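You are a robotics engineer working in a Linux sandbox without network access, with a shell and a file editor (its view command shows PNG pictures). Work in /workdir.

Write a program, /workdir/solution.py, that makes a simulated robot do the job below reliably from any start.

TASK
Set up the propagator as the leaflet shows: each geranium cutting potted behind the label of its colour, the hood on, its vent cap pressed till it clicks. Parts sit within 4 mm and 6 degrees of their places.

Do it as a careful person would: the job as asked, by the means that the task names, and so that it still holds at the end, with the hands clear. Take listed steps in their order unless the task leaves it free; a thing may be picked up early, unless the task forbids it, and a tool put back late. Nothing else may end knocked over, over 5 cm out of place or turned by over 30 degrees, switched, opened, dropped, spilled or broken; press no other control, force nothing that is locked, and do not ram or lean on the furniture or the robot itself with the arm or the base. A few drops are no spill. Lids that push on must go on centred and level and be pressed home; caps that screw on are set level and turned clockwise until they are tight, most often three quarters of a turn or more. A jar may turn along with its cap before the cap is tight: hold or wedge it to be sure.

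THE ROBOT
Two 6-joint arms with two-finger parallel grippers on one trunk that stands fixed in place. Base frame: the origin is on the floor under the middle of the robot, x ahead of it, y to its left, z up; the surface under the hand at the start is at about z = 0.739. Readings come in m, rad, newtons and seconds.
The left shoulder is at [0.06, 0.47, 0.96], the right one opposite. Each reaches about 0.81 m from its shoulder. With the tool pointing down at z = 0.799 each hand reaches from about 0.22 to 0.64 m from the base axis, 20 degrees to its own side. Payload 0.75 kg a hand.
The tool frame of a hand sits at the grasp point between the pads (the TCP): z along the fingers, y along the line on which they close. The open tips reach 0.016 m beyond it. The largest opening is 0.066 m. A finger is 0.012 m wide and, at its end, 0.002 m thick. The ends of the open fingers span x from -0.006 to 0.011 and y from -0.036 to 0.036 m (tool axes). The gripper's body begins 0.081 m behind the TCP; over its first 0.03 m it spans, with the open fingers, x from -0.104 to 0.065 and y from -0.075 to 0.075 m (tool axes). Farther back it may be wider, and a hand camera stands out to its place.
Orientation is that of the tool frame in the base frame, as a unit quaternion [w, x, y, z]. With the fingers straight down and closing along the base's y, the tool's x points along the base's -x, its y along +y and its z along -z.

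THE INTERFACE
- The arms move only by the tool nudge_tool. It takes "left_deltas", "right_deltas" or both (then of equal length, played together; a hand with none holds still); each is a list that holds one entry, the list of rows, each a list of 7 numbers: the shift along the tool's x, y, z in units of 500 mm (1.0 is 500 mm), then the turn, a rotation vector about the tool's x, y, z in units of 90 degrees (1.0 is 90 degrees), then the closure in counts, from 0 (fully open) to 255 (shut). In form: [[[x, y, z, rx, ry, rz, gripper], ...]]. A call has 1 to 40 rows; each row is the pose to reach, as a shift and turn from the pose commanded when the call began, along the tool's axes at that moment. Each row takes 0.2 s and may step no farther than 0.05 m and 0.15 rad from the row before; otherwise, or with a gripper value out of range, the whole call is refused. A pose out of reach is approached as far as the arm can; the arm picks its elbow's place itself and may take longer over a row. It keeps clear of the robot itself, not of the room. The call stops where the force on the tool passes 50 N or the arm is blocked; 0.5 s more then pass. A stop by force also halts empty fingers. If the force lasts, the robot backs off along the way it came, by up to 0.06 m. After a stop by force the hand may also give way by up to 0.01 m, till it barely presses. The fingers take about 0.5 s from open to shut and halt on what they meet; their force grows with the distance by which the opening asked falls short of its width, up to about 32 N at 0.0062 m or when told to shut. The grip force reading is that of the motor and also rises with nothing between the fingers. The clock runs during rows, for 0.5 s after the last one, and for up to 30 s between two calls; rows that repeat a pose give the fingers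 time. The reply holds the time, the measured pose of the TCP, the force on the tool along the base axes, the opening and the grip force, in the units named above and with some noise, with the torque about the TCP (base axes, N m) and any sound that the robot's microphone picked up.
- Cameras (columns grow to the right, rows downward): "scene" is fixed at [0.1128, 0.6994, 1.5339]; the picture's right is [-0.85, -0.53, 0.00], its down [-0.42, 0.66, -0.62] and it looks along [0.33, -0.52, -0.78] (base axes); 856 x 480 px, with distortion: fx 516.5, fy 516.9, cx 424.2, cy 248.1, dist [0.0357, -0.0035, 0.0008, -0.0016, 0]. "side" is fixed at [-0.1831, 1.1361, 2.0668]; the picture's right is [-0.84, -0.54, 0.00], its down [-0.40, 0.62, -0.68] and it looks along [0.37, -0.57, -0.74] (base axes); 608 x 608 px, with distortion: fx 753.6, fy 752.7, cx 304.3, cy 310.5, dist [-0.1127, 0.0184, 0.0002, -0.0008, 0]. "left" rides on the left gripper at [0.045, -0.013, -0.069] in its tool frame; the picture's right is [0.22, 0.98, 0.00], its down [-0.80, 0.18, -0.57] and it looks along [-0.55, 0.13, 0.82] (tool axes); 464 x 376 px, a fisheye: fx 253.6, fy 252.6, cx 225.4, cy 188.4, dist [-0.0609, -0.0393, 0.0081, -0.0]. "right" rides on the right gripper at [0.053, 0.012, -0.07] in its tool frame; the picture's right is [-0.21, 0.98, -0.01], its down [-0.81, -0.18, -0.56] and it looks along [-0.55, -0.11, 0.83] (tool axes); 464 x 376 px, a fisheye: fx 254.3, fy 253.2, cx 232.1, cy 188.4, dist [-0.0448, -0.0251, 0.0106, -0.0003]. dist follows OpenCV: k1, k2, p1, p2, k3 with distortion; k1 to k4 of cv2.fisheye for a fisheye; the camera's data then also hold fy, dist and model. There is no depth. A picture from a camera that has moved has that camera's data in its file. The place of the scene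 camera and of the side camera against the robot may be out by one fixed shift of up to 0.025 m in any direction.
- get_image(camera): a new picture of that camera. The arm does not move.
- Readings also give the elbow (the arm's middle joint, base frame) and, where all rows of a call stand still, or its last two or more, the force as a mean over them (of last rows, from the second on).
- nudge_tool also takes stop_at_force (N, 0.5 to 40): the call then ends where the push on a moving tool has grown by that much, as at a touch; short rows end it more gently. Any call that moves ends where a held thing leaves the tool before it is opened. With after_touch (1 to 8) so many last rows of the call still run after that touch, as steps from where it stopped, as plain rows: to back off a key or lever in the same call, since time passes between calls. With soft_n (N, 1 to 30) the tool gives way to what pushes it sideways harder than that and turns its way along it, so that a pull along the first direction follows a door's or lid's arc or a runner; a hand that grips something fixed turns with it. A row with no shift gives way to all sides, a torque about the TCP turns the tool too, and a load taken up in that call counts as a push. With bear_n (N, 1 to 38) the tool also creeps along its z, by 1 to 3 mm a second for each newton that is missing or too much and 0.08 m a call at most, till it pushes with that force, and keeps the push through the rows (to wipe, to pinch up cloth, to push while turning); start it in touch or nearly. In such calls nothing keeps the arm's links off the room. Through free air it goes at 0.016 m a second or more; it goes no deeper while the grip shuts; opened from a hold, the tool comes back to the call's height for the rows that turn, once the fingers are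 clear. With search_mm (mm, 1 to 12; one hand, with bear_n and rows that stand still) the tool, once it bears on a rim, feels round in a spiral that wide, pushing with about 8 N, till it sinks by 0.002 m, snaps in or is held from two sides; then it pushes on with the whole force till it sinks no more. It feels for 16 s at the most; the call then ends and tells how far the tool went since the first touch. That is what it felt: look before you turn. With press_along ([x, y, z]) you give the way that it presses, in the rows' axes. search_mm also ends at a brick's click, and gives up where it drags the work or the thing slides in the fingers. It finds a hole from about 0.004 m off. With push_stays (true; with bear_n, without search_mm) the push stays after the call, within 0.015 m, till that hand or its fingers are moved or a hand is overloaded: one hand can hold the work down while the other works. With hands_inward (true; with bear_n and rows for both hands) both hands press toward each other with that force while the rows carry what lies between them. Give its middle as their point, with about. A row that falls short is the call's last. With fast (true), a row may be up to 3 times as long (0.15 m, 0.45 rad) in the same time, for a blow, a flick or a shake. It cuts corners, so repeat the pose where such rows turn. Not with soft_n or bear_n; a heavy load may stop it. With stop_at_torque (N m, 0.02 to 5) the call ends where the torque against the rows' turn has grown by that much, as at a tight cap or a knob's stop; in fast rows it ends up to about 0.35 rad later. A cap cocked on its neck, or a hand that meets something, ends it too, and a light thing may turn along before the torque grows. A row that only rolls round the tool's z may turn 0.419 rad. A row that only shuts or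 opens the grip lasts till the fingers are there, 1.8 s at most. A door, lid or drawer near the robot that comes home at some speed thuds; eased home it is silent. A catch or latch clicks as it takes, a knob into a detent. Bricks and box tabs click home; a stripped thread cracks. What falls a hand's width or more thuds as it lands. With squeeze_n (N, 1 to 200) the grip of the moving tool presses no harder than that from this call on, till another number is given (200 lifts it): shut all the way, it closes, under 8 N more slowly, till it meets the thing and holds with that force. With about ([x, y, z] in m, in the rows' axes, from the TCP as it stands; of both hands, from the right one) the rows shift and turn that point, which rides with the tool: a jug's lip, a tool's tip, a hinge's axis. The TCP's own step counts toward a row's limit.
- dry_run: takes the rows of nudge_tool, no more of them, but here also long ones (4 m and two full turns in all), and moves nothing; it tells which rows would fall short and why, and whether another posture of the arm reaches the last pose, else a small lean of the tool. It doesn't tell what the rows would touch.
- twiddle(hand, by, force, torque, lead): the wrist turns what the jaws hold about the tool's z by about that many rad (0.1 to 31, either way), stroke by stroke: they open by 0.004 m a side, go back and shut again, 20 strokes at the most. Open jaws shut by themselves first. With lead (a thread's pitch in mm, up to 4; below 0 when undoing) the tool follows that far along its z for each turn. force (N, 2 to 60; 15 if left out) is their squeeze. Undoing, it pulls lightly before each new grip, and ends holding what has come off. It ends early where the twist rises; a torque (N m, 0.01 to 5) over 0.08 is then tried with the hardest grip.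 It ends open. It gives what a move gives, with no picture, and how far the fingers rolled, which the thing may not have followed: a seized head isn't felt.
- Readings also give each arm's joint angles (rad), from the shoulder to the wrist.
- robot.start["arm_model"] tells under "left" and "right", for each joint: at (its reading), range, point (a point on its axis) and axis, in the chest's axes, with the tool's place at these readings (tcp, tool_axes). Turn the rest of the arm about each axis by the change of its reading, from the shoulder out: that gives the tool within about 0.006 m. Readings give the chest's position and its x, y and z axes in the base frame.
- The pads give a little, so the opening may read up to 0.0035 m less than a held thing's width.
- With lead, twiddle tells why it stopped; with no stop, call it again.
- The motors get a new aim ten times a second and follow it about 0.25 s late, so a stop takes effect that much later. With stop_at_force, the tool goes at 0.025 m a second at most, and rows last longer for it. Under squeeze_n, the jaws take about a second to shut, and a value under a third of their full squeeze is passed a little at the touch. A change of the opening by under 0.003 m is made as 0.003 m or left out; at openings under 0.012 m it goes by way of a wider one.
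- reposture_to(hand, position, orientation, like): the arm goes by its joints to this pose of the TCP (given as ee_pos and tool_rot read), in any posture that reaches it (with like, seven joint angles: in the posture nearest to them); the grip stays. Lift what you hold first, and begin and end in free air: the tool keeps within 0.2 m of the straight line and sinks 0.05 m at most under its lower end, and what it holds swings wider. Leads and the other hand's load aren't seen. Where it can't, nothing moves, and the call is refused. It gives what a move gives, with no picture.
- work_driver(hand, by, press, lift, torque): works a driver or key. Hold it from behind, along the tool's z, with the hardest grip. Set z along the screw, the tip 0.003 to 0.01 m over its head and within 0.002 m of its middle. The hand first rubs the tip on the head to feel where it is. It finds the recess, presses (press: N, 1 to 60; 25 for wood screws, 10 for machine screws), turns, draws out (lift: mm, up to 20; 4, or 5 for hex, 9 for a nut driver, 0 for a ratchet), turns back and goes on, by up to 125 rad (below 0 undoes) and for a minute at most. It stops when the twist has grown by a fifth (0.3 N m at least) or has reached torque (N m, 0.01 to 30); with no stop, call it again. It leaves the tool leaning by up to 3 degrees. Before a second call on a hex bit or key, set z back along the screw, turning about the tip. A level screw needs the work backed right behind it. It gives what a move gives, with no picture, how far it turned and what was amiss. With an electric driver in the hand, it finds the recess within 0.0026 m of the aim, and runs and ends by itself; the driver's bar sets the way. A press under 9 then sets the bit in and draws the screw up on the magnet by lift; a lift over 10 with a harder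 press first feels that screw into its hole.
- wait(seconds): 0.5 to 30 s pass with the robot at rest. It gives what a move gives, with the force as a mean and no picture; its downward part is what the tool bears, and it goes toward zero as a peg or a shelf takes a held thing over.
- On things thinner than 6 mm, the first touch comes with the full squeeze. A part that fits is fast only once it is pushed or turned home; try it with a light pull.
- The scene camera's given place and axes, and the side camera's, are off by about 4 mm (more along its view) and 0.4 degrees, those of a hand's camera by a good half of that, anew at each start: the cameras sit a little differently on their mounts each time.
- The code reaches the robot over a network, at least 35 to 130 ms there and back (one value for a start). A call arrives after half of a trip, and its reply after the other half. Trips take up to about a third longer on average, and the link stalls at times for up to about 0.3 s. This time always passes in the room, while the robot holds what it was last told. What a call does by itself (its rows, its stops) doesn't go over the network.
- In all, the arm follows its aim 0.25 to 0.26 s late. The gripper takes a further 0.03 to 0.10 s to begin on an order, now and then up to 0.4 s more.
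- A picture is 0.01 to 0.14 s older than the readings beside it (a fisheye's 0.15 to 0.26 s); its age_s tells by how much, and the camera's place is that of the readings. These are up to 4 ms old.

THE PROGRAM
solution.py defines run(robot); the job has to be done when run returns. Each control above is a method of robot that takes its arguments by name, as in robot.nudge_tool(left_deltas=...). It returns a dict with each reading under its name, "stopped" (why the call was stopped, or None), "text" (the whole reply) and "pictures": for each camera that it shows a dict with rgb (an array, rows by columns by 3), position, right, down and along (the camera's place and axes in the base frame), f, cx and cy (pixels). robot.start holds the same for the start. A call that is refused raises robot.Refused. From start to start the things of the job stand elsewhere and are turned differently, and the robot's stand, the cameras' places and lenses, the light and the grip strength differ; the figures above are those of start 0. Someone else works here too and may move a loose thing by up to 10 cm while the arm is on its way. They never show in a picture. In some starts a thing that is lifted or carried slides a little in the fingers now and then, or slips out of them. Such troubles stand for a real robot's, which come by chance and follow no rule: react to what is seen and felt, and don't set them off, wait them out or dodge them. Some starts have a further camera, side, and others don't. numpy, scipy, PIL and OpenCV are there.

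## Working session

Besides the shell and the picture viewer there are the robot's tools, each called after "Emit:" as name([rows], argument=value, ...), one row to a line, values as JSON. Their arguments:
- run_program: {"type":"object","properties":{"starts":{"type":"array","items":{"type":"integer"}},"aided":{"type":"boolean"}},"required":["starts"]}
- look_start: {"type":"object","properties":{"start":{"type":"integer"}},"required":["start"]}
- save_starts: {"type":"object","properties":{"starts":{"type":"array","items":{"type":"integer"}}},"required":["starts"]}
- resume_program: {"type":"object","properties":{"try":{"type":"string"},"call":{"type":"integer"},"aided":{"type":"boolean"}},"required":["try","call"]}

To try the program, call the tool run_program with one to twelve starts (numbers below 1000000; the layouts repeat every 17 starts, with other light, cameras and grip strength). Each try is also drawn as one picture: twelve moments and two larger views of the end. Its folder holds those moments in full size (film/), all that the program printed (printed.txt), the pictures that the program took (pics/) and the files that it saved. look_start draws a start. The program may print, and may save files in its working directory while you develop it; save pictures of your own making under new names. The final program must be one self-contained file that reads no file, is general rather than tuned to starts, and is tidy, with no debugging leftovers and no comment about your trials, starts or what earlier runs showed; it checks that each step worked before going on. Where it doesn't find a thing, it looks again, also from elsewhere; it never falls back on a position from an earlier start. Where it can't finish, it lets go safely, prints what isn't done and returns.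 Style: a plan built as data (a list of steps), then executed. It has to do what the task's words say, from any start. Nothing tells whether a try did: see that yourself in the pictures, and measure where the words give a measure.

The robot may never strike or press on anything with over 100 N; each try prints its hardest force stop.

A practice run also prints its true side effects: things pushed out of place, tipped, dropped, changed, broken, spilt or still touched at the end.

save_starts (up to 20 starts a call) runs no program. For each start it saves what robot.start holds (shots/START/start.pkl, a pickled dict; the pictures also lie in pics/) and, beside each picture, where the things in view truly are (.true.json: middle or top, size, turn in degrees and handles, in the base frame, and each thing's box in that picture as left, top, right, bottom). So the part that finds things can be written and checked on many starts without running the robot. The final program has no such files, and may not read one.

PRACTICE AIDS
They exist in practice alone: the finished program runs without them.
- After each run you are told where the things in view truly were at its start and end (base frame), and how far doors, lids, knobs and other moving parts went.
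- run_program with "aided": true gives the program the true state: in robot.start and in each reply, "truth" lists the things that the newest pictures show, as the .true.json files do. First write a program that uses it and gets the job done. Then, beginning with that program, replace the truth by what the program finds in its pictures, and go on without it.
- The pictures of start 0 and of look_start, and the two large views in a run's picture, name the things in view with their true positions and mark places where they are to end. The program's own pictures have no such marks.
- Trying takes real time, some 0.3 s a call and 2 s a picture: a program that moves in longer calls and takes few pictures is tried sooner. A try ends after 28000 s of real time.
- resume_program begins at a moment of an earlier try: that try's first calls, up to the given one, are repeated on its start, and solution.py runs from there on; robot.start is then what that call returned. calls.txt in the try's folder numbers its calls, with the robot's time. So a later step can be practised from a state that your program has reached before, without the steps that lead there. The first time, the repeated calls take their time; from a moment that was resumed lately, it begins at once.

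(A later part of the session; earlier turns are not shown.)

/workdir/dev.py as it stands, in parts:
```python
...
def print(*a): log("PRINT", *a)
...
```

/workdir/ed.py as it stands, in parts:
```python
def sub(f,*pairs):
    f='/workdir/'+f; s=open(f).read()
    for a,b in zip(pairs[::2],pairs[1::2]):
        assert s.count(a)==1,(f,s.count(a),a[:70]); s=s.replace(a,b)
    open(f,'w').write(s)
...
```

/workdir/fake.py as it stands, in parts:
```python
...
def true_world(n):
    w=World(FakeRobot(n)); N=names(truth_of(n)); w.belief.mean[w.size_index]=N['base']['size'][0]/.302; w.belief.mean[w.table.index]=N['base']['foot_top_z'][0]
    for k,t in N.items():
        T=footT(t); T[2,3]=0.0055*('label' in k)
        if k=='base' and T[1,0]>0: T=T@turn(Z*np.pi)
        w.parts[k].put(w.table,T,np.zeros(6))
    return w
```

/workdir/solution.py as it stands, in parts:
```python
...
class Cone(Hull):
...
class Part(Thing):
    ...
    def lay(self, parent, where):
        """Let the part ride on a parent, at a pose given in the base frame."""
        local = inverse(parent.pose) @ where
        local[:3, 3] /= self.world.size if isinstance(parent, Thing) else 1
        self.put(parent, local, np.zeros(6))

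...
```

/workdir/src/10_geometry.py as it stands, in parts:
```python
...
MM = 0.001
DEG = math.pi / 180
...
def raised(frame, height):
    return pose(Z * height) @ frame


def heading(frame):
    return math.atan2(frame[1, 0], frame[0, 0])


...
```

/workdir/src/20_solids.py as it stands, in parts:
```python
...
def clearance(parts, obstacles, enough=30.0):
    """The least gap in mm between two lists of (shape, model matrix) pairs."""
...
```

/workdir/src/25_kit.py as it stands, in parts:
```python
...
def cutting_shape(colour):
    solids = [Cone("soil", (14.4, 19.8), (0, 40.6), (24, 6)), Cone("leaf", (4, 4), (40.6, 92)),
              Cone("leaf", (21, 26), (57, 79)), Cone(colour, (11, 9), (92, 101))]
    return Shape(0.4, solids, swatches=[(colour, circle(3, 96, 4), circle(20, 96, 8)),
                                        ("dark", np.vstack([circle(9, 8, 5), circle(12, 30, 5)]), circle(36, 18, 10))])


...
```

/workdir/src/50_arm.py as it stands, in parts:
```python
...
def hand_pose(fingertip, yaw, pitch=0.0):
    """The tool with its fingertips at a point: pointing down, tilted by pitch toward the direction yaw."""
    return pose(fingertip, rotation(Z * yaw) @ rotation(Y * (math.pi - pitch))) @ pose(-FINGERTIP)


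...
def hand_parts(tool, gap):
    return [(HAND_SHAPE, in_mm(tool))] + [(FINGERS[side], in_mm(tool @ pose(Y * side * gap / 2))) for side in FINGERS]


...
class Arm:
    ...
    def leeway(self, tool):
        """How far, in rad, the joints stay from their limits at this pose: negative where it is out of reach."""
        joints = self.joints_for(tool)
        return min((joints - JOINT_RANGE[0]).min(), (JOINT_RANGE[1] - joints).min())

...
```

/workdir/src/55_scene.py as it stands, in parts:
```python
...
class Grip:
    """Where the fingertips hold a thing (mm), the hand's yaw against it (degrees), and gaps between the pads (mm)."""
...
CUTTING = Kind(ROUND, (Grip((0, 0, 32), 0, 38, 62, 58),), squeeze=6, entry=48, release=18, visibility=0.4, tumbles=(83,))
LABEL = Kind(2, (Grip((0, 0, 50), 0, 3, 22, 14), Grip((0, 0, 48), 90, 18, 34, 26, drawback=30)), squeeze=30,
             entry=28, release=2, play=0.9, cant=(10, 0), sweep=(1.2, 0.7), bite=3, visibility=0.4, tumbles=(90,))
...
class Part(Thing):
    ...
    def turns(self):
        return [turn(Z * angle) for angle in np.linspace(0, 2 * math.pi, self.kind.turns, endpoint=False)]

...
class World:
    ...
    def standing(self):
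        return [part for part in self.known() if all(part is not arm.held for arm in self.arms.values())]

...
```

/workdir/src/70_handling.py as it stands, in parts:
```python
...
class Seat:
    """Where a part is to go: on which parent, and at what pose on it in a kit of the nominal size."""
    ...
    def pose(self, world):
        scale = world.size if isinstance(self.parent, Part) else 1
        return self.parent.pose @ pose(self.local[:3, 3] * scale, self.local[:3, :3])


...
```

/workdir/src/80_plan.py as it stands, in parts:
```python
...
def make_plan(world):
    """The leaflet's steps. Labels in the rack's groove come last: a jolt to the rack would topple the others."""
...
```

```bash
cd /workdir && cat src/75_worker.py src/80_plan.py dev.py ex8.py t4.py fake.py lr.sh lg.sh ed.py
```

```text
# ---------------------------------------------------------------- taking and seating parts

CORNERS = [np.array(signs) for signs in ((1, 1), (-1, -1), (1, -1), (-1, 1))]
PRESSES = (12, 20, 27, 33, 38)


class Worker:
    def __init__(self, world):
        self.world = world
        self.lookout = Lookout(world)
        self.hold = None
        self.clicked = False

    def check(self, picture, part, doubt):
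        part.doubt(doubt, doubt / 2)
        if self.world.track(picture, part) is False:
            part.lose()
            raise Trouble(f"the {part.name} is not where it was")

    def take(self, part, hold):
        world, arm = self.world, hold.arm

        def short_of_it(distance):
            return part.pose @ hold.tool @ pose(-Z * distance * MM)

        world.make_room(arm)
        arm.open_to(hold.grip.opening * MM)
        planned = part.pose
        arm.travel(arm.facing(part.middle, short_of_it(0), 0.22))
        self.check(world.picture(arm.side), part, 4)
        if gap_between(planned, part.pose)[0] > 0.015:
            return
        arm.travel(short_of_it(60))
        self.check(world.picture(arm.side), part, 1)
        arm.follow([short_of_it(22)])
        self.check(world.picture(arm.side), part, 1)
        for distance in (9, 0):
            arm.follow([short_of_it(distance)], GENTLE)
        arm.shut(part.kind.squeeze)
        if not -5 < arm.gap / MM - hold.grip.width * world.size < 3 or arm.gap < 0.7 * MM:
            part.lose()
            raise Trouble(f"the fingers missed the {part.name}")
        shortfall = (inverse(arm.tool.pose) @ short_of_it(0))[:3, 3] * [1, 0, 1]
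        self.hold, arm.held = hold, part
        part.put(arm.tool, pose(shortfall) @ inverse(hold.tool), np.zeros(6))
        arm.follow([raised(arm.tool.pose, 0.04)], GENTLE)
        self.watch(3)

    def watch(self, doubt, target=None):
        """Look at the held part, and at what is to take it."""
        arm = self.hold.arm
        picture = self.world.picture(arm.side)
        if target:
            self.check(picture, target.root(), 2 * doubt)
        if arm.held.kind is not CUTTING:
            arm.held.doubt(doubt / 2, doubt)
            self.world.track(picture, arm.held)

    def tool_for(self, goal):
        arm = self.hold.arm
        return goal @ inverse(arm.held.pose) @ arm.tool.pose

    def insert(self, facing):
        """Lower the held part into its seat, one corner ahead, and slide that corner home. True if it went in."""
        world, arm, seat = self.world, self.hold.arm, self.hold.seat
        part, kind = arm.held, arm.held.kind
        foot = part.shape.corners[part.shape.corners[:, 2] < 1] * MM * world.size

        def goal(corner, height, along=0.0, across=0.0, canted=0.0):
            pivot = np.r_[corner * foot[:, :2].max(0), 0]
            cant = np.cross(Z, np.r_[corner * kind.cant, 0]) * DEG * canted
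            place = np.r_[corner * kind.sweep * (along, across), height] * MM * world.size
            return seat.pose(world) @ pose(place + pivot, rotation(cant)) @ pose(-pivot) @ facing

        def move(speed, *stages):
            """Gives how far the foot's highest corner stays above the last stage."""
            goals = [goal(leading, *stage) for stage in stages]
            arm.follow([pose(trim) @ self.tool_for(each) for each in goals], speed, touching=True)
            return (moved(part.pose, foot) - moved(goals[-1], foot))[:, 2].max()

        leading = max(CORNERS, key=lambda corner: arm.leeway(self.tool_for(goal(corner, kind.entry, 0, 0, 1))))
        hover, trim = (kind.entry + 4, -1, -1, 1), np.zeros(3)
        for gain in (0.7, 0.5, 0.4):
            move(GENTLE, (kind.entry + 18, -1, -1, 1), hover)
            if kind.play < 1:
                self.watch(0.1, seat.parent)
            miss = (part.pose - goal(leading, *hover))[:3, 3]
            trim -= gain * miss
            if np.abs(miss @ seat.pose(world)[:3, :2]).max() < kind.play * MM:
                break
        level = kind.entry - kind.bite
        if any(kind.sweep):
            move(CREEP, (level, -1, -1, 1), (level, -1, 1, 1), (level, 1, 1, 1), (level - 1, 0.7, 0.7, 0))
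        heights = np.linspace(level, kind.release, math.ceil((level - kind.release) / 7) + 1)[1:]
        return all(move(GENTLE, (height,)) < 4.5 * MM for height in heights)

    def deliver(self):
        world, hold = self.world, self.hold
        arm, part, seat = hold.arm, hold.arm.held, hold.seat
        obstacles = world.obstacles(part, seat.parent)
        facing = min(part.turns() if lean(seat.local) < 0.3 else [np.eye(4)], key=lambda each: awkwardness(
            arm, self.tool_for(raised(seat.pose(world), part.kind.release * MM) @ each), hold.grip.parting * MM, obstacles))

        def above(height):
            return self.tool_for(raised(seat.pose(world), height * MM) @ facing)

        world.make_room(arm)
        if seat.parent is world.table:
            arm.travel(above(25))
            self.watch(1)
            for height in (8, -1):
                arm.follow([above(height)], GENTLE, touching=height < 0)
        else:
            arm.travel(above(part.kind.entry + 35))
            for _ in range(6):
                self.watch(1.5, seat.parent)
                if self.insert(facing):
                    break
                arm.follow([raised(arm.tool.pose, 0.02), above(part.kind.entry + 35)])
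            else:
                raise Trouble(f"the {part.name} doesn't go into its place")
        arm.open_to(hold.grip.parting * MM)
        part.lay(seat.parent, seat.pose(world) @ facing)
        self.hold = arm.held = None
        arm.follow([raised(arm.tool.pose @ pose(-Z * 0.04), 0.04)])
        arm.open_to(WIDEST)
        part.doubt(3, 3)
        self.check(world.picture(arm.side), part.root(), 2)

    def is_seated(self, part, seat):
        if part.parent is not seat.parent or not part.root().parent:
            return False
        off = inverse(seat.pose(self.world)) @ part.pose
        return np.linalg.norm(off[:3, 3]) < 4 * MM and lean(off) < 6 * DEG

    def seat(self, part, seat):
        if not self.hold:
            hold = choose_route(self.world, part, seat, self.lookout.tabletop)
            if not hold.arm:
                part.lose()
                raise Trouble(f"no hand can get at the {part.name}")
            self.take(part, hold)
        if self.hold:
            self.deliver()

    def is_pressed(self, part, seat):
        return self.clicked

    def press(self, part, seat):
        """Press on the middle of a part with the shut fingertips, harder and harder until it clicks."""
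        world = self.world

        def over(height, yaw, pitch):
            return hand_pose(moved(part.model, Z * part.shape.corners[:, 2].max()) + Z * height * MM, yaw, pitch)

        obstacles = world.obstacles(part)
        arm, *attitude = min(itertools.product(world.arms.values(), np.arange(0, 360, 15) * DEG, PITCHES),
                             key=lambda way: awkwardness(way[0], over(0, *way[1:]), 0, obstacles))
        world.make_room(arm)
        arm.open_to(WIDEST)
        arm.travel(over(40, *attitude))
        part.doubt(1, 2)
        self.check(world.picture(arm.side), part.root(), 1)
        arm.shut(32)
        for height in (15, 3):
            arm.follow([over(height, *attitude)], GENTLE)
        self.clicked = any("click" in arm.bear_down(force) for force in PRESSES)
        arm.send([raised(arm.command, height) for height in (0.01, 0.02, 0.04, 0.06, 0.08)])
        arm.open_to(WIDEST)
        part.doubt(3, 3)
        self.check(world.picture(arm.side), part.root(), 3)

    def recover(self):
        """Free the hands of what they no longer hold, and look for what has gone astray."""
        if self.hold and self.hold.arm.gap / MM < max(0.7, self.hold.grip.width - 15):
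            self.hold.arm.held.lose()
            self.hold.arm.held = self.hold = None
        for arm in self.world.arms.values():
            if not arm.held:
                arm.open_to(WIDEST)
        self.lookout.find_again()


# ---------------------------------------------------------------- the job

ATTEMPTS = 6


@dataclass(frozen=True)
class Step:
    action: str
    part: str
    parent: str
    place: tuple  # mm on the parent


def make_plan(world):
    """The leaflet's steps. Labels in the rack's groove come last: a jolt to the rack would topple the others."""
    row = list(zip(LEAFLET_ORDER, PLACES))
    rack = world.parts["rack"]

    def grooved(entry):
        label = world.parts[f"{entry[0]} label"]
        return bool(rack.parent and label.parent and abs((inverse(rack.pose) @ label.pose)[1, 3]) < 6 * MM)

    return [
        Step("seat", "grid", "base", (0, 0, 28)),
        *(Step("seat", f"{colour} pot", "grid", (x, POT_ROW, -20)) for colour, x in row[::-1]),
        *(Step("seat", f"{colour} cutting", f"{colour} pot", (0, 0, 4.5)) for colour, _ in row),
        *(Step("seat", f"{colour} label", "grid", (x, LABEL_ROW, -20)) for colour, x in sorted(row[::-1], key=grooved)),
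        Step("seat", "hood", "base", (0, 0, 40)),
        Step("seat", "cap", "hood", (VENT, 0, 90)),
        Step("press", "cap", "hood", (VENT, 0, 88)),
    ]


def carry_out(worker, step):
    """Work at a step until it is seen to be done. False if that doesn't come about."""
    parts = worker.world.parts
    act, is_done = {"seat": (worker.seat, worker.is_seated), "press": (worker.press, worker.is_pressed)}[step.action]
    job = parts[step.part], Seat(parts[step.parent], pose(np.array(step.place) * MM))
    troubled = False
    for _ in range(ATTEMPTS):
        try:
            if troubled or not (job[0].parent and job[1].parent.root().parent):
                worker.recover()
            if job[0].parent and job[1].parent.root().parent and not is_done(*job):
                act(*job)
            if is_done(*job):
                return True
            troubled = False
        except Trouble as trouble:
            print(f"{step.action} {step.part}: {trouble}")
            troubled = True
    return False


def run(robot):
    world = World(robot)
    worker = Worker(world)
    worker.lookout.first_survey()
    plan = make_plan(world)
    left_over = list(itertools.dropwhile(lambda step: carry_out(worker, step), plan))
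    for arm in world.arms.values():
        arm.park()
    print("Not done: " + ", ".join(f"{step.action} {step.part}" for step in left_over) if left_over else "Done.")

# ================= development harness (not part of the final program)
import pickle, time, os, traceback
np.set_printoptions(precision=1, suppress=True, linewidth=220)
_LOG = open("log.txt", "w", buffering=1)
class Rec:
    def __init__(s, robot):
        s.r, s.start, s.Refused, s.n, s.pics, s.t, s.truth, s.calls = robot, robot.start, robot.Refused, 0, 0, 0.0, robot.start.get("truth"), []
    def __getattr__(s, name):
        def call(**kw):
            s.n += 1
            r = getattr(s.r, name)(**kw)
            s.t = r.get("t", s.t)
            if name == "get_image": s.pics += 1; s.truth = (r.get("truth") or []) + [t for t in s.truth or [] if "clay" in t["name"] and not any(np.linalg.norm(np.subtract(u["centre"], t["centre"])) < .03 for u in r.get("truth") or []) or t["name"] not in [u["name"] for u in r.get("truth") or []]]
            else:
                x = [l for l in r.get("text", "").split("\n") if l and not l.startswith(("left_", "right_", "chest", "t:", "truth", "left joints", "right joints"))]
                if x: log("   TEXT", name, " | ".join(x)[:400])
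            s.calls.append((name, kw, {k: v for k, v in r.items() if k != "pictures"}))
            return r
        return call
REC = None
def log(*a): print("%3d %5.1f" % (REC.n, REC.t), *a, file=_LOG)
def six(T): return np.r_[T[:3, 3] / MM, rotation_vector(T) / DEG]
def wdiff(a, b): return np.r_[(a[:3, 3] - b[:3, 3]) / MM, rotation_vector(a[:3, :3] @ b[:3, :3].T) / DEG]
def true_of(part, m=None):
    w = part.name.split()
    c = [t for t in REC.truth or [] if t["name"].endswith(w[-1]) and (len(w) == 1 or w[1] == "pot" or t["name"].startswith(w[0]))]
    return min(c, key=lambda t: np.linalg.norm(t["centre"] - (part.middle if m is None else m))) if c else None
def terr(part):
    t = true_of(part) if isinstance(part, Part) and part.parent else None
    if not t: return ""
    return "err%s yaw%.0f tilt %.0f/%s" % ((part.middle - t["centre"]) / MM, 0 if part.kind.turns == ROUND else wrapped(heading(part.pose) / DEG - t["yaw"], 180), lean(part.pose) / DEG, t.get("tilt"))
def snapshot(w):
    return dict(mean=w.belief.mean.copy(), cov=w.belief.cov.copy(),
                parts={k: (None if p.parent is None else "table" if p.parent is w.table else getattr(p.parent, "name", None) or [s for s, a in w.arms.items() if a.tool is p.parent][0], p.local.copy()) for k, p in w.parts.items()},
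                arms={s: dict(held=a.held and a.held.name, **{k: np.copy(v) if isinstance(v, np.ndarray) else v for k, v in vars(a).items() if isinstance(v, (np.ndarray, float, int, bool))}) for s, a in w.arms.items()})
def restore(w, s):
    k = len(w.belief.mean) - len(s["mean"]); w.belief.mean, w.belief.cov = np.pad(s["mean"], (0, k)), np.pad(np.array(s["cov"], float), (0, k))
    for k, (par, local) in s["parts"].items():
        w.parts[k].parent = None if par is None else w.table if par == "table" else w.arms[par].tool if par in w.arms else w.parts[par]; w.parts[k].local = local
    for side, d in s["arms"].items():
        vars(w.arms[side]).update(d); w.arms[side].held = d["held"] and w.parts[d["held"]]
SNAPS = {}
def wrap(cls, name):
    def deco(f):
        old = getattr(cls, name)
        setattr(cls, name, lambda self, *a, **k: f(old, self, *a, **k))
    return deco
@wrap(World, "picture")
def _(old, w, camera):
    p = old(w, camera); s = snapshot(w); s["cov"] = s["cov"].astype(np.float32); SNAPS[REC.pics] = [camera, s, None]; return p
@wrap(World, "fit")
def _(old, w, picture, things, *a):
    t = time.process_time(); LAST[:] = [None]; sup = old(w, picture, things, *a); s = snapshot(w); del s["cov"]
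    if REC.pics in SNAPS: SNAPS[REC.pics][2] = s
    log("look#%d" % REC.pics, picture.name[0], things[0].name if things else "", "n%d" % len(LAST[0] or ()), sup and "%.2f" % sup, *["%s:%.1f" % (t.name, v) for t, v in (LAST[0] or {}).items() if v < 0.5 and len(LAST[0]) > 1], terr(things[0]) if things else "")
    return sup
LAST = [None]
@wrap(Fit, "refine")
def _(old, f, *a):
    old(f, *a)
    if LAST[0] is None: LAST[0] = dict(f.support)
    return f
@wrap(Arm, "follow")
def _(old, a, path, *args, **k):
    try: return old(a, path, *args, **k)
    finally: log("  move", a.side[0], (moved(path[-1], FINGERTIP) - a.world.table.pose[:3, 3]) / MM, "miss", wdiff(a.tool.pose, path[-1]), "F", a.force)
@wrap(Arm, "shut")
def _(old, a, *args, **k):
    old(a, *args, **k); log("  shut gap %.1f" % (a.gap / MM))
@wrap(Survey, "search")
def _(old, s, part, rests, *a):
    t = time.process_time(); sc, T = old(s, part, rests, *a); m = moved(T, part.shape.middle * MM * s.world.size); c = true_of(part, m)
    log("search", part.name, "%.2f" % sc, "views", len(s.views), T[:3, 3] / MM, "tilt %.0f" % (lean(T) / DEG), c and "err%s/%s" % ((m - c["centre"]) / MM, c["tilt"]), "%.0fs" % (time.process_time() - t)); return sc, T
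@wrap(Worker, "insert")
def _(old, k, *a):
    ok = old(k, *a); p = k.hold.arm.held; log("INSERT", p.name, ok, six(inverse(k.hold.seat.pose(k.world)) @ p.pose)[:3]); return ok
@wrap(Worker, "is_seated")
def _(old, k, p, seat):
    ok = old(k, p, seat)
    if p.parent is seat.parent and p.root().parent: log("SEAT", p.name, ok, six(inverse(seat.pose(k.world)) @ p.pose)[:3], "%.0f" % (lean(p.pose) / DEG), terr(p))
    return ok
@wrap(Arm, "bear_down")
def _(old, a, f):
    b = a.tool.pose; x = old(a, f); log("BEAR", f, wdiff(a.tool.pose, b), a.force); return x
_route, _carry, _run = choose_route, carry_out, run
def choose_route(w, p, *a):
    t = time.process_time(); h = _route(w, p, *a); log("ROUTE", p.name, "%.1f" % h.cost, h.arm and (h.arm.side, round(180 - lean(h.tool) / DEG), h.grip.width, h.seat.parent is w.table and h.seat.local[:3, 3] / MM), "%.0fs" % (time.process_time() - t)); return h
def carry_out(k, step):
    checkpoint(k.world, step.action[0] + " " + step.part); CHECKS["tabletop"] = k.lookout.tabletop; return _carry(k, step)
def print(*a): log("PRINT", *a)
def dev_run(robot, body):
    global REC
    REC = Rec(robot)
    try: body(REC)
    except Exception:
        log(traceback.format_exc()); __import__("builtins").print(traceback.format_exc()[-200:])
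    finally:
        pickle.dump(dict(start=START[0] if START else robot.start, snaps=SNAPS, calls=REC.calls, checks=CHECKS), open("dev.pkl", "wb"))
CHECKS, START = {}, []
def checkpoint(w, name):
    CHECKS[name] = snapshot(w); log("=== CHECKPOINT", name)
def resumed(run, name):
    d = pickle.load(open(f"/workdir/runs/{run}/dev.pkl", "rb")); REC.start = d["start"]; START.append(d["start"])
    w = World(REC); restore(w, d["checks"][name]); return w
XS = dict(zip(LEAFLET_ORDER, 68 * (np.arange(4) - 1.5)))
def run(robot): dev_run(robot, _run)
from fake import *
for n in sys.argv[1:]:
    w=true_world(n); P=w.parts; t=time.time(); o=[]
    top=ConvexHull(np.vstack([moved(p.model,p.shape.corners)[:,:2] for p in w.known()])).equations
    for st in make_plan(w)[:-1]:
        p=P[st.part]; s=Seat(P[st.parent],pose(np.array(st.place)*MM)); x=''
        for leg in range(3) if p.parent else ():
            h=choose_route(w,p,s,top)
            x+='%s%d/%.0f'%(h.arm.side[0],round(180-lean(h.tool)/DEG),h.cost) if h.arm else '--'
            if not h.arm or h.seat is s: break
            p.lay(w.table,h.seat.pose(w)); x+='>'
        o.append(x or '??'); p.lay(s.parent,s.pose(w))
    print(n,o[0],'|',*o[1:5],'|',*o[5:9],'|',*o[9:13],'|',*o[13:],'%.0fs'%(time.time()-t),flush=True)
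from off import *
class FakeRobot:
    def __init__(s,n): s.start=pickle.load(open(f'/workdir/shots/{n}/start.pkl','rb'))
def truth_of(n):
    T={}
    for f in glob.glob(f'/workdir/shots/{n}/pics/*.true.json'):
        for t in json.load(open(f))['things']: T[(t['name'],*t['centre'])]=t
    return list(T.values())
def names(truth):
    out={}; pots=sorted([t for t in truth if 'clay' in t['name']],key=lambda t:t['centre'][1])
    for c,t in zip(LEAFLET_ORDER,pots): out[c+' pot']=t
    for t in truth:
        w=t['name'].split()
        if w[-1] in('cutting','label'): out[w[0]+' '+w[-1]]=t
        elif w[-1] in('base','grid','hood','cap'): out[w[-1]]=t
    return out
def true_world(n):
    w=World(FakeRobot(n)); N=names(truth_of(n)); w.belief.mean[w.size_index]=N['base']['size'][0]/.302; w.belief.mean[w.table.index]=N['base']['foot_top_z'][0]
    for k,t in N.items():
        T=footT(t); T[2,3]=0.0055*('label' in k)
        if k=='base' and T[1,0]>0: T=T@turn(Z*np.pi)
        w.parts[k].put(w.table,T,np.zeros(6))
    return w
#!/bin/bash
# lr.sh RUN firstcall lastcall [grep] [width]
sed 's/  */ /g;s/^ //' /workdir/runs/$1*/log.txt | awk -v a=$2 -v b=$3 '$1>=a&&$1<=b' | grep -E "${4:-.}" | cut -d' ' -f1,3- | cut -c1-${5:-150}
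#!/bin/bash
# lg.sh RUN "from" "to" [grep]
sed 's/  */ /g' /workdir/runs/$1*/log.txt | awk -v a="CHECKPOINT $2" -v b="CHECKPOINT $3" 'index($0,a){s=1} s&&index($0,b)&&!index($0,a){exit} s' | grep -E "${4:-.}" | cut -c1-${5:-170}
def sub(f,*pairs):
    f='/workdir/'+f; s=open(f).read()
    for a,b in zip(pairs[::2],pairs[1::2]):
        assert s.count(a)==1,(f,s.count(a),a[:70]); s=s.replace(a,b)
    open(f,'w').write(s)
def between(f,a,b,new):
    f='/workdir/'+f; s=open(f).read(); i=s.index(a); j=s.index(b,i+1) if b else len(s); open(f,'w').write(s[:i]+new+s[j:])
```

View /workdir/start0/pics/000_scene.png

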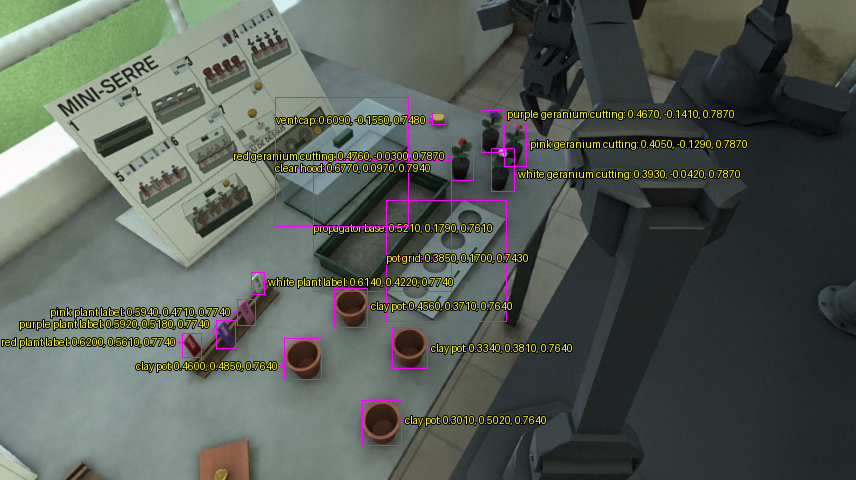

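```bash
cd /workdir && cat off.py see.py hist.py mont.py; ls runs; cat shots/0/pics/*scene.true.json | head -c 2500
```

```text
import pickle,json,sys,glob,time,os
os.environ.setdefault('OMP_NUM_THREADS','1'); os.environ.setdefault('OPENBLAS_NUM_THREADS','1')
for f in sorted(glob.glob('/workdir/src/*.py')): exec(compile(open(f).read(),f,'exec'))
from mont import mont
np.set_printoptions(precision=3,suppress=True,linewidth=200)
def footT(t):
    T=turn(Z*t['yaw']*DEG); T[:3,3]=[*t['centre'][:2],t['foot_top_z'][0]]; return T
def draw(fit,z=2,found=False):
    im=cv2.resize(fit.picture.rgb[:,:,::-1],None,fx=z,fy=z,interpolation=cv2.INTER_CUBIC)
    im=(255*(im/255.)**0.8).astype(np.uint8)
    for e,px,_ in fit._project():
        w=getattr(e,'weight',e.share)/e.share
        for p,ww in zip(px,w): cv2.circle(im,tuple(int(round(v)) for v in ((p+.5)*z-.5)*8),9,(0,255,0) if ww>0.25 else (0,0,255),-1,cv2.LINE_AA,3)
    return im
from off import *
_s=open('/workdir/dev.py').read(); exec(_s[_s.index('def six('):_s.index('SNAPS = {}')])
class Run:
    def __init__(s,run):
        s.dir=glob.glob(f'/workdir/runs/{run}*')[0]; s.d=pickle.load(open(s.dir+'/dev.pkl','rb')); s.start=s.d['start']; s.w=World(s)
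        s.files=sorted((f for f in glob.glob(s.dir+'/pics/*.png') if not os.path.basename(f).startswith('000')),key=lambda f:int(os.path.basename(f).split('_')[0]))
        s.truths=[c[2].get('truth') for c in s.d['calls'] if c[0]=='get_image']
    def pic(s,n,after=False):
        cam,a,b=s.d['snaps'][n]; f=s.files[n-1]; assert cam in f,(f,cam); j=json.load(open(f[:-4]+'.json')); j['rgb']=cv2.imread(f)[:,:,::-1].copy()
        restore(s.w,{**b,'cov':a['cov']} if after and b else a); return s.w.situate(Picture(cam,j))
if __name__=='__main__':
    r=Run(sys.argv[1]); ims=[]
    for a in sys.argv[4:]:
        raw=a.endswith('r'); p=r.pic(int(a.rstrip('r')),True); f=Fit(r.w,p,[] if raw else r.w.known())
        for e,px,_ in f._project(): fo,c=e.locate(px,2); e.weight=e.share*(c>0)*(np.linalg.norm(fo-px,axis=1)<1.2)
        ims.append(draw(f,float(sys.argv[3])))
    mont(ims,int(sys.argv[2]),labels=sys.argv[4:])
import pickle,sys,glob,numpy as np
d=pickle.load(open(glob.glob(f'/workdir/runs/{sys.argv[1]}*')[0]+'/dev.pkl','rb')); last=None
lo,hi=(int(sys.argv[3]),int(sys.argv[4])) if len(sys.argv)>3 else (0,1e9)
for i,c in enumerate(d['calls']):
    for t in c[2].get('truth') or []:
        if all(w in t['name'] for w in sys.argv[2].split()) and lo<=i+1<=hi:
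            k=(*t['centre'],t['yaw'],t['tilt'])
            if k!=last: print(i+1,*k,end=' | ')
            last=k
print()
import sys,cv2,numpy as np,glob,os
def mont(ims,cols,out='v/a.png',scale=1,labels=None):
    g=[]
    h=max(i.shape[0] for i in ims); w=max(i.shape[1] for i in ims)
    for k,im in enumerate(ims):
        c=np.zeros((h,w,3),np.uint8); c[:im.shape[0],:im.shape[1]]=im
        if scale!=1: c=cv2.resize(c,None,fx=scale,fy=scale,interpolation=cv2.INTER_CUBIC if scale>1 else cv2.INTER_AREA)
        if labels: cv2.putText(c,str(labels[k]),(4,18),0,0.6,(0,255,255),2)
        g.append(c)
    while len(g)%cols: g.append(np.zeros_like(g[0]))
    cv2.imwrite(out,np.vstack([np.hstack(g[k:k+cols]) for k in range(0,len(g),cols)]))
if __name__=='__main__':
    run=glob.glob('runs/%03d_*'%int(sys.argv[1]))[0]; cols=int(sys.argv[2]); sc=float(sys.argv[3])
    fs=[glob.glob(f'{run}/pics/%03d_*.png'%int(a))[0] for a in sys.argv[4:]]
    mont([cv2.imread(f) for f in fs],cols,scale=sc,labels=[os.path.basename(f)[:-4] for f in fs])
002_start0
003_start14
003_start15
003_start2
004_start3
006_start0
007_start0
008_start0
009_start11
009_start6
010_start0
010_start11
011_start0
011_start3
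011_start8
012_start0
012_start8
{"time_s": 0.0, "things": [{"name": "propagator base", "centre": [0.521, 0.179, 0.761], "size": [0.287, 0.116, 0.045], "yaw": -89.0, "tilt": 0, "foot_top_z": [0.739, 0.784], "box": [313, 160, 451, 291]}, {"name": "pot grid", "centre": [0.385, 0.17, 0.743], "size": [0.268, 0.097, 0.008], "yaw": -91.0, "tilt": 0, "foot_top_z": [0.739, 0.747], "box": [386, 200, 506, 321]}, {"name": "clay pot", "centre": [0.334, 0.381, 0.764], "size": [0.054, 0.054, 0.049], "yaw": -134.0, "tilt": 0, "foot_top_z": [0.739, 0.789], "box": [392, 327, 427, 368]}, {"name": "red geranium cutting", "centre": [0.476, -0.03, 0.787], "size": [0.046, 0.044, 0.096], "yaw": -19.0, "tilt": 0, "foot_top_z": [0.739, 0.835], "box": [451, 137, 473, 180]}, {"name": "red plant label", "centre": [0.62, 0.561, 0.774], "size": [0.017, 0.003, 0.059], "yaw": 104.0, "tilt": 0, "foot_top_z": [0.745, 0.803], "box": [182, 333, 201, 357]}, {"name": "clay pot", "centre": [0.301, 0.502, 0.764], "size": [0.054, 0.054, 0.049], "yaw": 80.0, "tilt": 0, "foot_top_z": [0.739, 0.789], "box": [362, 400, 401, 445]}, {"name": "white geranium cutting", "centre": [0.393, -0.042, 0.787], "size": [0.046, 0.045, 0.096], "yaw": -107.0, "tilt": 0, "foot_top_z": [0.739, 0.835], "box": [491, 148, 514, 191]}, {"name": "white plant label", "centre": [0.614, 0.422, 0.774], "size": [0.017, 0.003, 0.059], "yaw": 94.0, "tilt": 0, "foot_top_z": [0.745, 0.803], "box": [251, 272, 264, 294]}, {"name": "clay pot", "centre": [0.456, 0.371, 0.764], "size": [0.054, 0.054, 0.049], "yaw": -86.0, "tilt": 0, "foot_top_z": [0.739, 0.789], "box": [334, 288, 367, 327]}, {"name": "pink geranium cutting", "centre": [0.405, -0.129, 0.787], "size": [0.045, 0.045, 0.096], "yaw": -169.0, "tilt": 0, "foot_top_z": [0.739, 0.835], "box": [504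, 123, 526, 166]}, {"name": "pink plant label", "centre": [0.594, 0.471, 0.774], "size": [0.017, 0.003, 0.059], "yaw": 94.0, "tilt": 0, "foot_top_z": [0.745, 0.803], "box": [237, 299, 255, 325]}, {"name": "clay pot", "centre": [0.46, 0.485, 0.764], "size": [0.054, 0.054, 0.049], "yaw": 160.0, "tilt": 0, "foot_top_z": [0.739, 0.789], "box": [284, 338, 321, 379]}, {"name": "purple geranium cutting", "centre": [0.467, -0.141, 0.787], "size": [0.045, 0.046, 0.096], "yaw": -83.0, "tilt": 0, "foot_top_z": [0.739, 0.835], "box": [481, 110, 503, 152]}, {"name": "purple plant label", "centre": [0.592, 0.518, 0.774], "size": [0.017, 0.003, 0.059], "yaw": 99.0, "tilt": 0, "foot_top_z": [0.745, 0.803], "box": [216, 320, 235, 348]},
```

```bash
cd /workdir && cat > t13.py <<'E'
from fake import *
n=sys.argv[1]
w=true_world(n); P=w.parts
for k in ('base','hood','cap','grid'): print(k,P[k].pose[:3,3],heading(P[k].pose)/DEG)
for st in make_plan(w)[:9]:
    p=P[st.part]; s=Seat(P[st.parent],pose(np.array(st.place)*MM)); p.lay(s.parent,s.pose(w))
for st in make_plan(w)[9:13]:
    p=P[st.part]; s=Seat(P[st.parent],pose(np.array(st.place)*MM)); g=p.kind.grips[0]
    if not p.parent: continue
    print(p.name,p.pose[:3,3],heading(p.pose)/DEG)
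    for pitch in (-21,-14,-7,0,7,14,21,28,34,40):
        o=[]
        for e in p.turns():
            tool=e@hand_pose(np.array(g.point)*MM*w.size,g.yaw*DEG,pitch*DEG)
            T=raised(s.pose(w),.002)@tool
            room=sorted((round(clearance(hand_parts(T,g.parting*MM),[(q.shape,q.model)]),1),q.name) for q in w.standing() if q not in (p,s.parent))[0]
            o.append((room,[round(a.leeway(T),2) for a in w.arms.values()],round(w.arms['left'].leeway(p.pose@tool),2)))
        print('  ',pitch,*o)
    break
E
python t13.py 2; python t13.py 14 | head -4;  python t13.py 5 | head -4; python t13.py 16 | head -4
```

```text
base [0.464 0.041 0.732] -107.0
hood [0.616 0.019 0.732] -101.0
cap [ 0.536 -0.202  0.732] -103.0
grid [0.318 0.101 0.732] 88.0
purple label [0.586 0.269 0.737] 113.0
   -21 ((np.float64(0.5), 'purple cutting'), [np.float64(-0.16), np.float64(0.44)], np.float64(0.44)) ((np.float64(0.5), 'purple cutting'), [np.float64(0.24), np.float64(-0.16)], np.float64(-0.16))
   -14 ((np.float64(0.2), 'purple cutting'), [np.float64(-0.16), np.float64(0.36)], np.float64(0.41)) ((np.float64(0.2), 'purple cutting'), [np.float64(0.18), np.float64(-0.03)], np.float64(-0.04))
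   -7 ((np.float64(0.1), 'purple cutting'), [np.float64(-0.16), np.float64(0.28)], np.float64(0.36)) ((np.float64(0.1), 'purple cutting'), [np.float64(0.07), np.float64(0.2)], np.float64(0.15))
   0 ((np.float64(0.2), 'purple cutting'), [np.float64(-0.16), np.float64(0.24)], np.float64(0.29)) ((np.float64(0.2), 'purple cutting'), [np.float64(-0.16), np.float64(0.32)], np.float64(0.26))
   7 ((np.float64(0.1), 'purple cutting'), [np.float64(0.01), np.float64(0.21)], np.float64(0.19)) ((np.float64(0.1), 'purple cutting'), [np.float64(-0.16), np.float64(0.41)], np.float64(0.34))
   14 ((np.float64(0.2), 'purple cutting'), [np.float64(0.15), np.float64(0.07)], np.float64(0.05)) ((np.float64(0.2), 'purple cutting'), [np.float64(-0.16), np.float64(0.48)], np.float64(0.39))
   21 ((np.float64(0.5), 'purple cutting'), [np.float64(0.22), np.float64(-0.16)], np.float64(-0.16)) ((np.float64(0.5), 'purple cutting'), [np.float64(-0.16), np.float64(0.46)], np.float64(0.43))
   28 ((np.float64(0.9), 'purple cutting'), [np.float64(0.26), np.float64(-0.16)], np.float64(-0.16)) ((np.float64(0.9), 'purple cutting'), [np.float64(-0.16), np.float64(0.3)], np.float64(0.46))
   34 ((np.float64(1.4), 'purple cutting'), [np.float64(0.29), np.float64(-0.16)], np.float64(-0.16)) ((np.float64(1.4), 'purple cutting'), [np.float64(-0.16), np.float64(0.19)], np.float64(0.47))
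   40 ((np.float64(1.2), 'pink cutting'), [np.float64(0.29), np.float64(-0.17)], np.float64(-0.18)) ((np.float64(2.0), 'purple cutting'), [np.float64(-0.17), np.float64(0.13)], np.float64(0.47))
base [0.539 0.075 0.742] -95.0
hood [0.708 0.061 0.742] -100.0
cap [ 0.556 -0.212  0.742] -136.0
grid [0.385 0.098 0.742] -97.0
base [0.487 0.284 0.746] -88.0
hood [0.641 0.293 0.746] -77.0
cap [0.58  0.117 0.746] 37.0
grid [0.322 0.308 0.746] -88.0
base [0.465 0.279 0.735] -87.0
hood [0.606 0.293 0.735] -86.0
cap [0.597 0.077 0.735] -52.99999999999999
grid [0.329 0.276 0.735] -91.0
```

```bash
cd /workdir && python - <<'E'
from ed import *
sub('src/25_kit.py','Cone("leaf", (21, 26), (57, 79))','Cone("leaf", (21, 24), (57, 79))')
sub('src/55_scene.py','Grip((0, 0, 50), 0, 3, 22, 14), Grip((0, 0, 48), 90, 18, 34, 26, drawback=30)','Grip((0, 0, 50), 0, 3, 22, 10), Grip((0, 0, 48), 90, 18, 34, 26, drawback=100)')
E
cat src/*.py dev.py ex8.py > solution.py; (python t4.py 0 1 2 3 4 5 6 7 8 > v/o1.txt & python t4.py 9 10 11 12 13 14 15 16 > v/o2.txt; wait; cat v/o1.txt v/o2.txt)
```

```text
0 l14/1 | l21/3 l14/2 l7/1 l0/0 | l28/7 l21/3 l40/11 r45/14 | l21/6 l7/4 l0/5 l0/6 | l50/17 r45/14 4s
1 l14/1 | l21/4 l14/1 l7/1 l0/0 | l21/13 l40/13 l14/3 r34/7 | l21/4 l7/3 l0/2 l0/2 | l55/21 r40/9 5s
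2 l21/3 | l28/6 l21/4 l14/2 l14/1 | r7/1>l14/1 r40/9 r28/4 r14/1 | l28/8 l21/5 l7/4 l0/3 | l50/16 r21/2 6s
3 l14/2 | l28/5 l21/2 l14/1 l0/0 | r7/4>l14/1 r14/1>l14/1 l34/11 r34/8 | l21/7 l14/3 l0/2 l14/3 | l45/13 r40/9 9s
4 l0/0 | l7/0 l0/0 l0/0 l0/0 | l14/1 l0/0 l28/7 l7/1 | l0/2 l0/2 l0/2 l0/2 | l28/4 l34/13 3s
5 l0/0 | l7/0 l0/0 l0/0 l0/0 | l21/2 l0/0 l14/1 l28/5 | l28/104 l0/8 l14/8 l21/13 | l28/4 -- 5s
6 l0/0 | l7/0 l0/0 l0/0 l0/0 | l21/3 l7/0 l28/5 l28/4 | l0/2 l0/2 l0/2 l0/2 | l28/7 l40/11 3s
7 l14/1 | l21/3 l14/2 l7/1 l7/1 | l28/5 l28/5 l14/2 l45/13 | l14/8 l14/12 l14/9 l7/6 | l40/9 r50/14 4s
8 l21/2 | l28/5 l21/3 l14/1 l7/1 | l14/4 l14/2 r7/0>l14/4 r45/12 | l21/7 l14/4 l7/3 l14/4 | l40/11 r45/12 5s
9 l7/0 | l14/1 l7/1 l0/0 l0/0 | l14/2 r21/3>l14/2 l7/1 l14/3 | l7/3 l0/2 l7/3 l0/3 | l28/5 r40/10>l14/1 8s
10 l21/3 | l34/6 l28/4 l21/2 l14/2 | r21/3>l21/2 l34/7 l40/12 r40/10 | l21/10 l21/6 l14/4 l7/4 | l50/21 r40/12 6s
11 l0/0 | l7/0 l0/0 l0/0 l0/0 | l0/0 l28/4 l21/3 l14/3 | l0/3 l0/3 l7/3 l0/3 | l21/2 l28/12 3s
12 l0/0 | l0/0 l0/0 l0/0 l0/0 | l7/1 l21/3 l0/0 l34/6 | l0/2 l0/2 l0/3 l0/2 | l21/3 l34/9 3s
13 l21/3 | l28/6 l21/3 l14/1 l7/1 | r21/2>l14/2 r28/5>l14/2 l40/11 r40/10 | l28/7 l21/5 l7/3 l7/3 | l50/17 r45/13 10s
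14 l28/5 | l40/9 l28/6 l21/3 l21/2 | r14/1>l21/2 l34/8 r45/12 r34/6 | l34/16 l21/7 l21/7 l21/5 | -- r34/7 6s
15 l21/3 | l34/6 l21/3 l14/1 l7/0 | r14/1>l7/0 r50/15 l21/7 r28/5 | l21/8 l21/5 l7/3 l0/2 | l40/12 r40/8 5s
16 l0/0 | l7/0 l0/0 l0/0 l0/0 | l14/2 l40/9 l0/0 l21/2 | l7/3 l7/4 l14/7 l0/3 | l21/2 -- 5s
```

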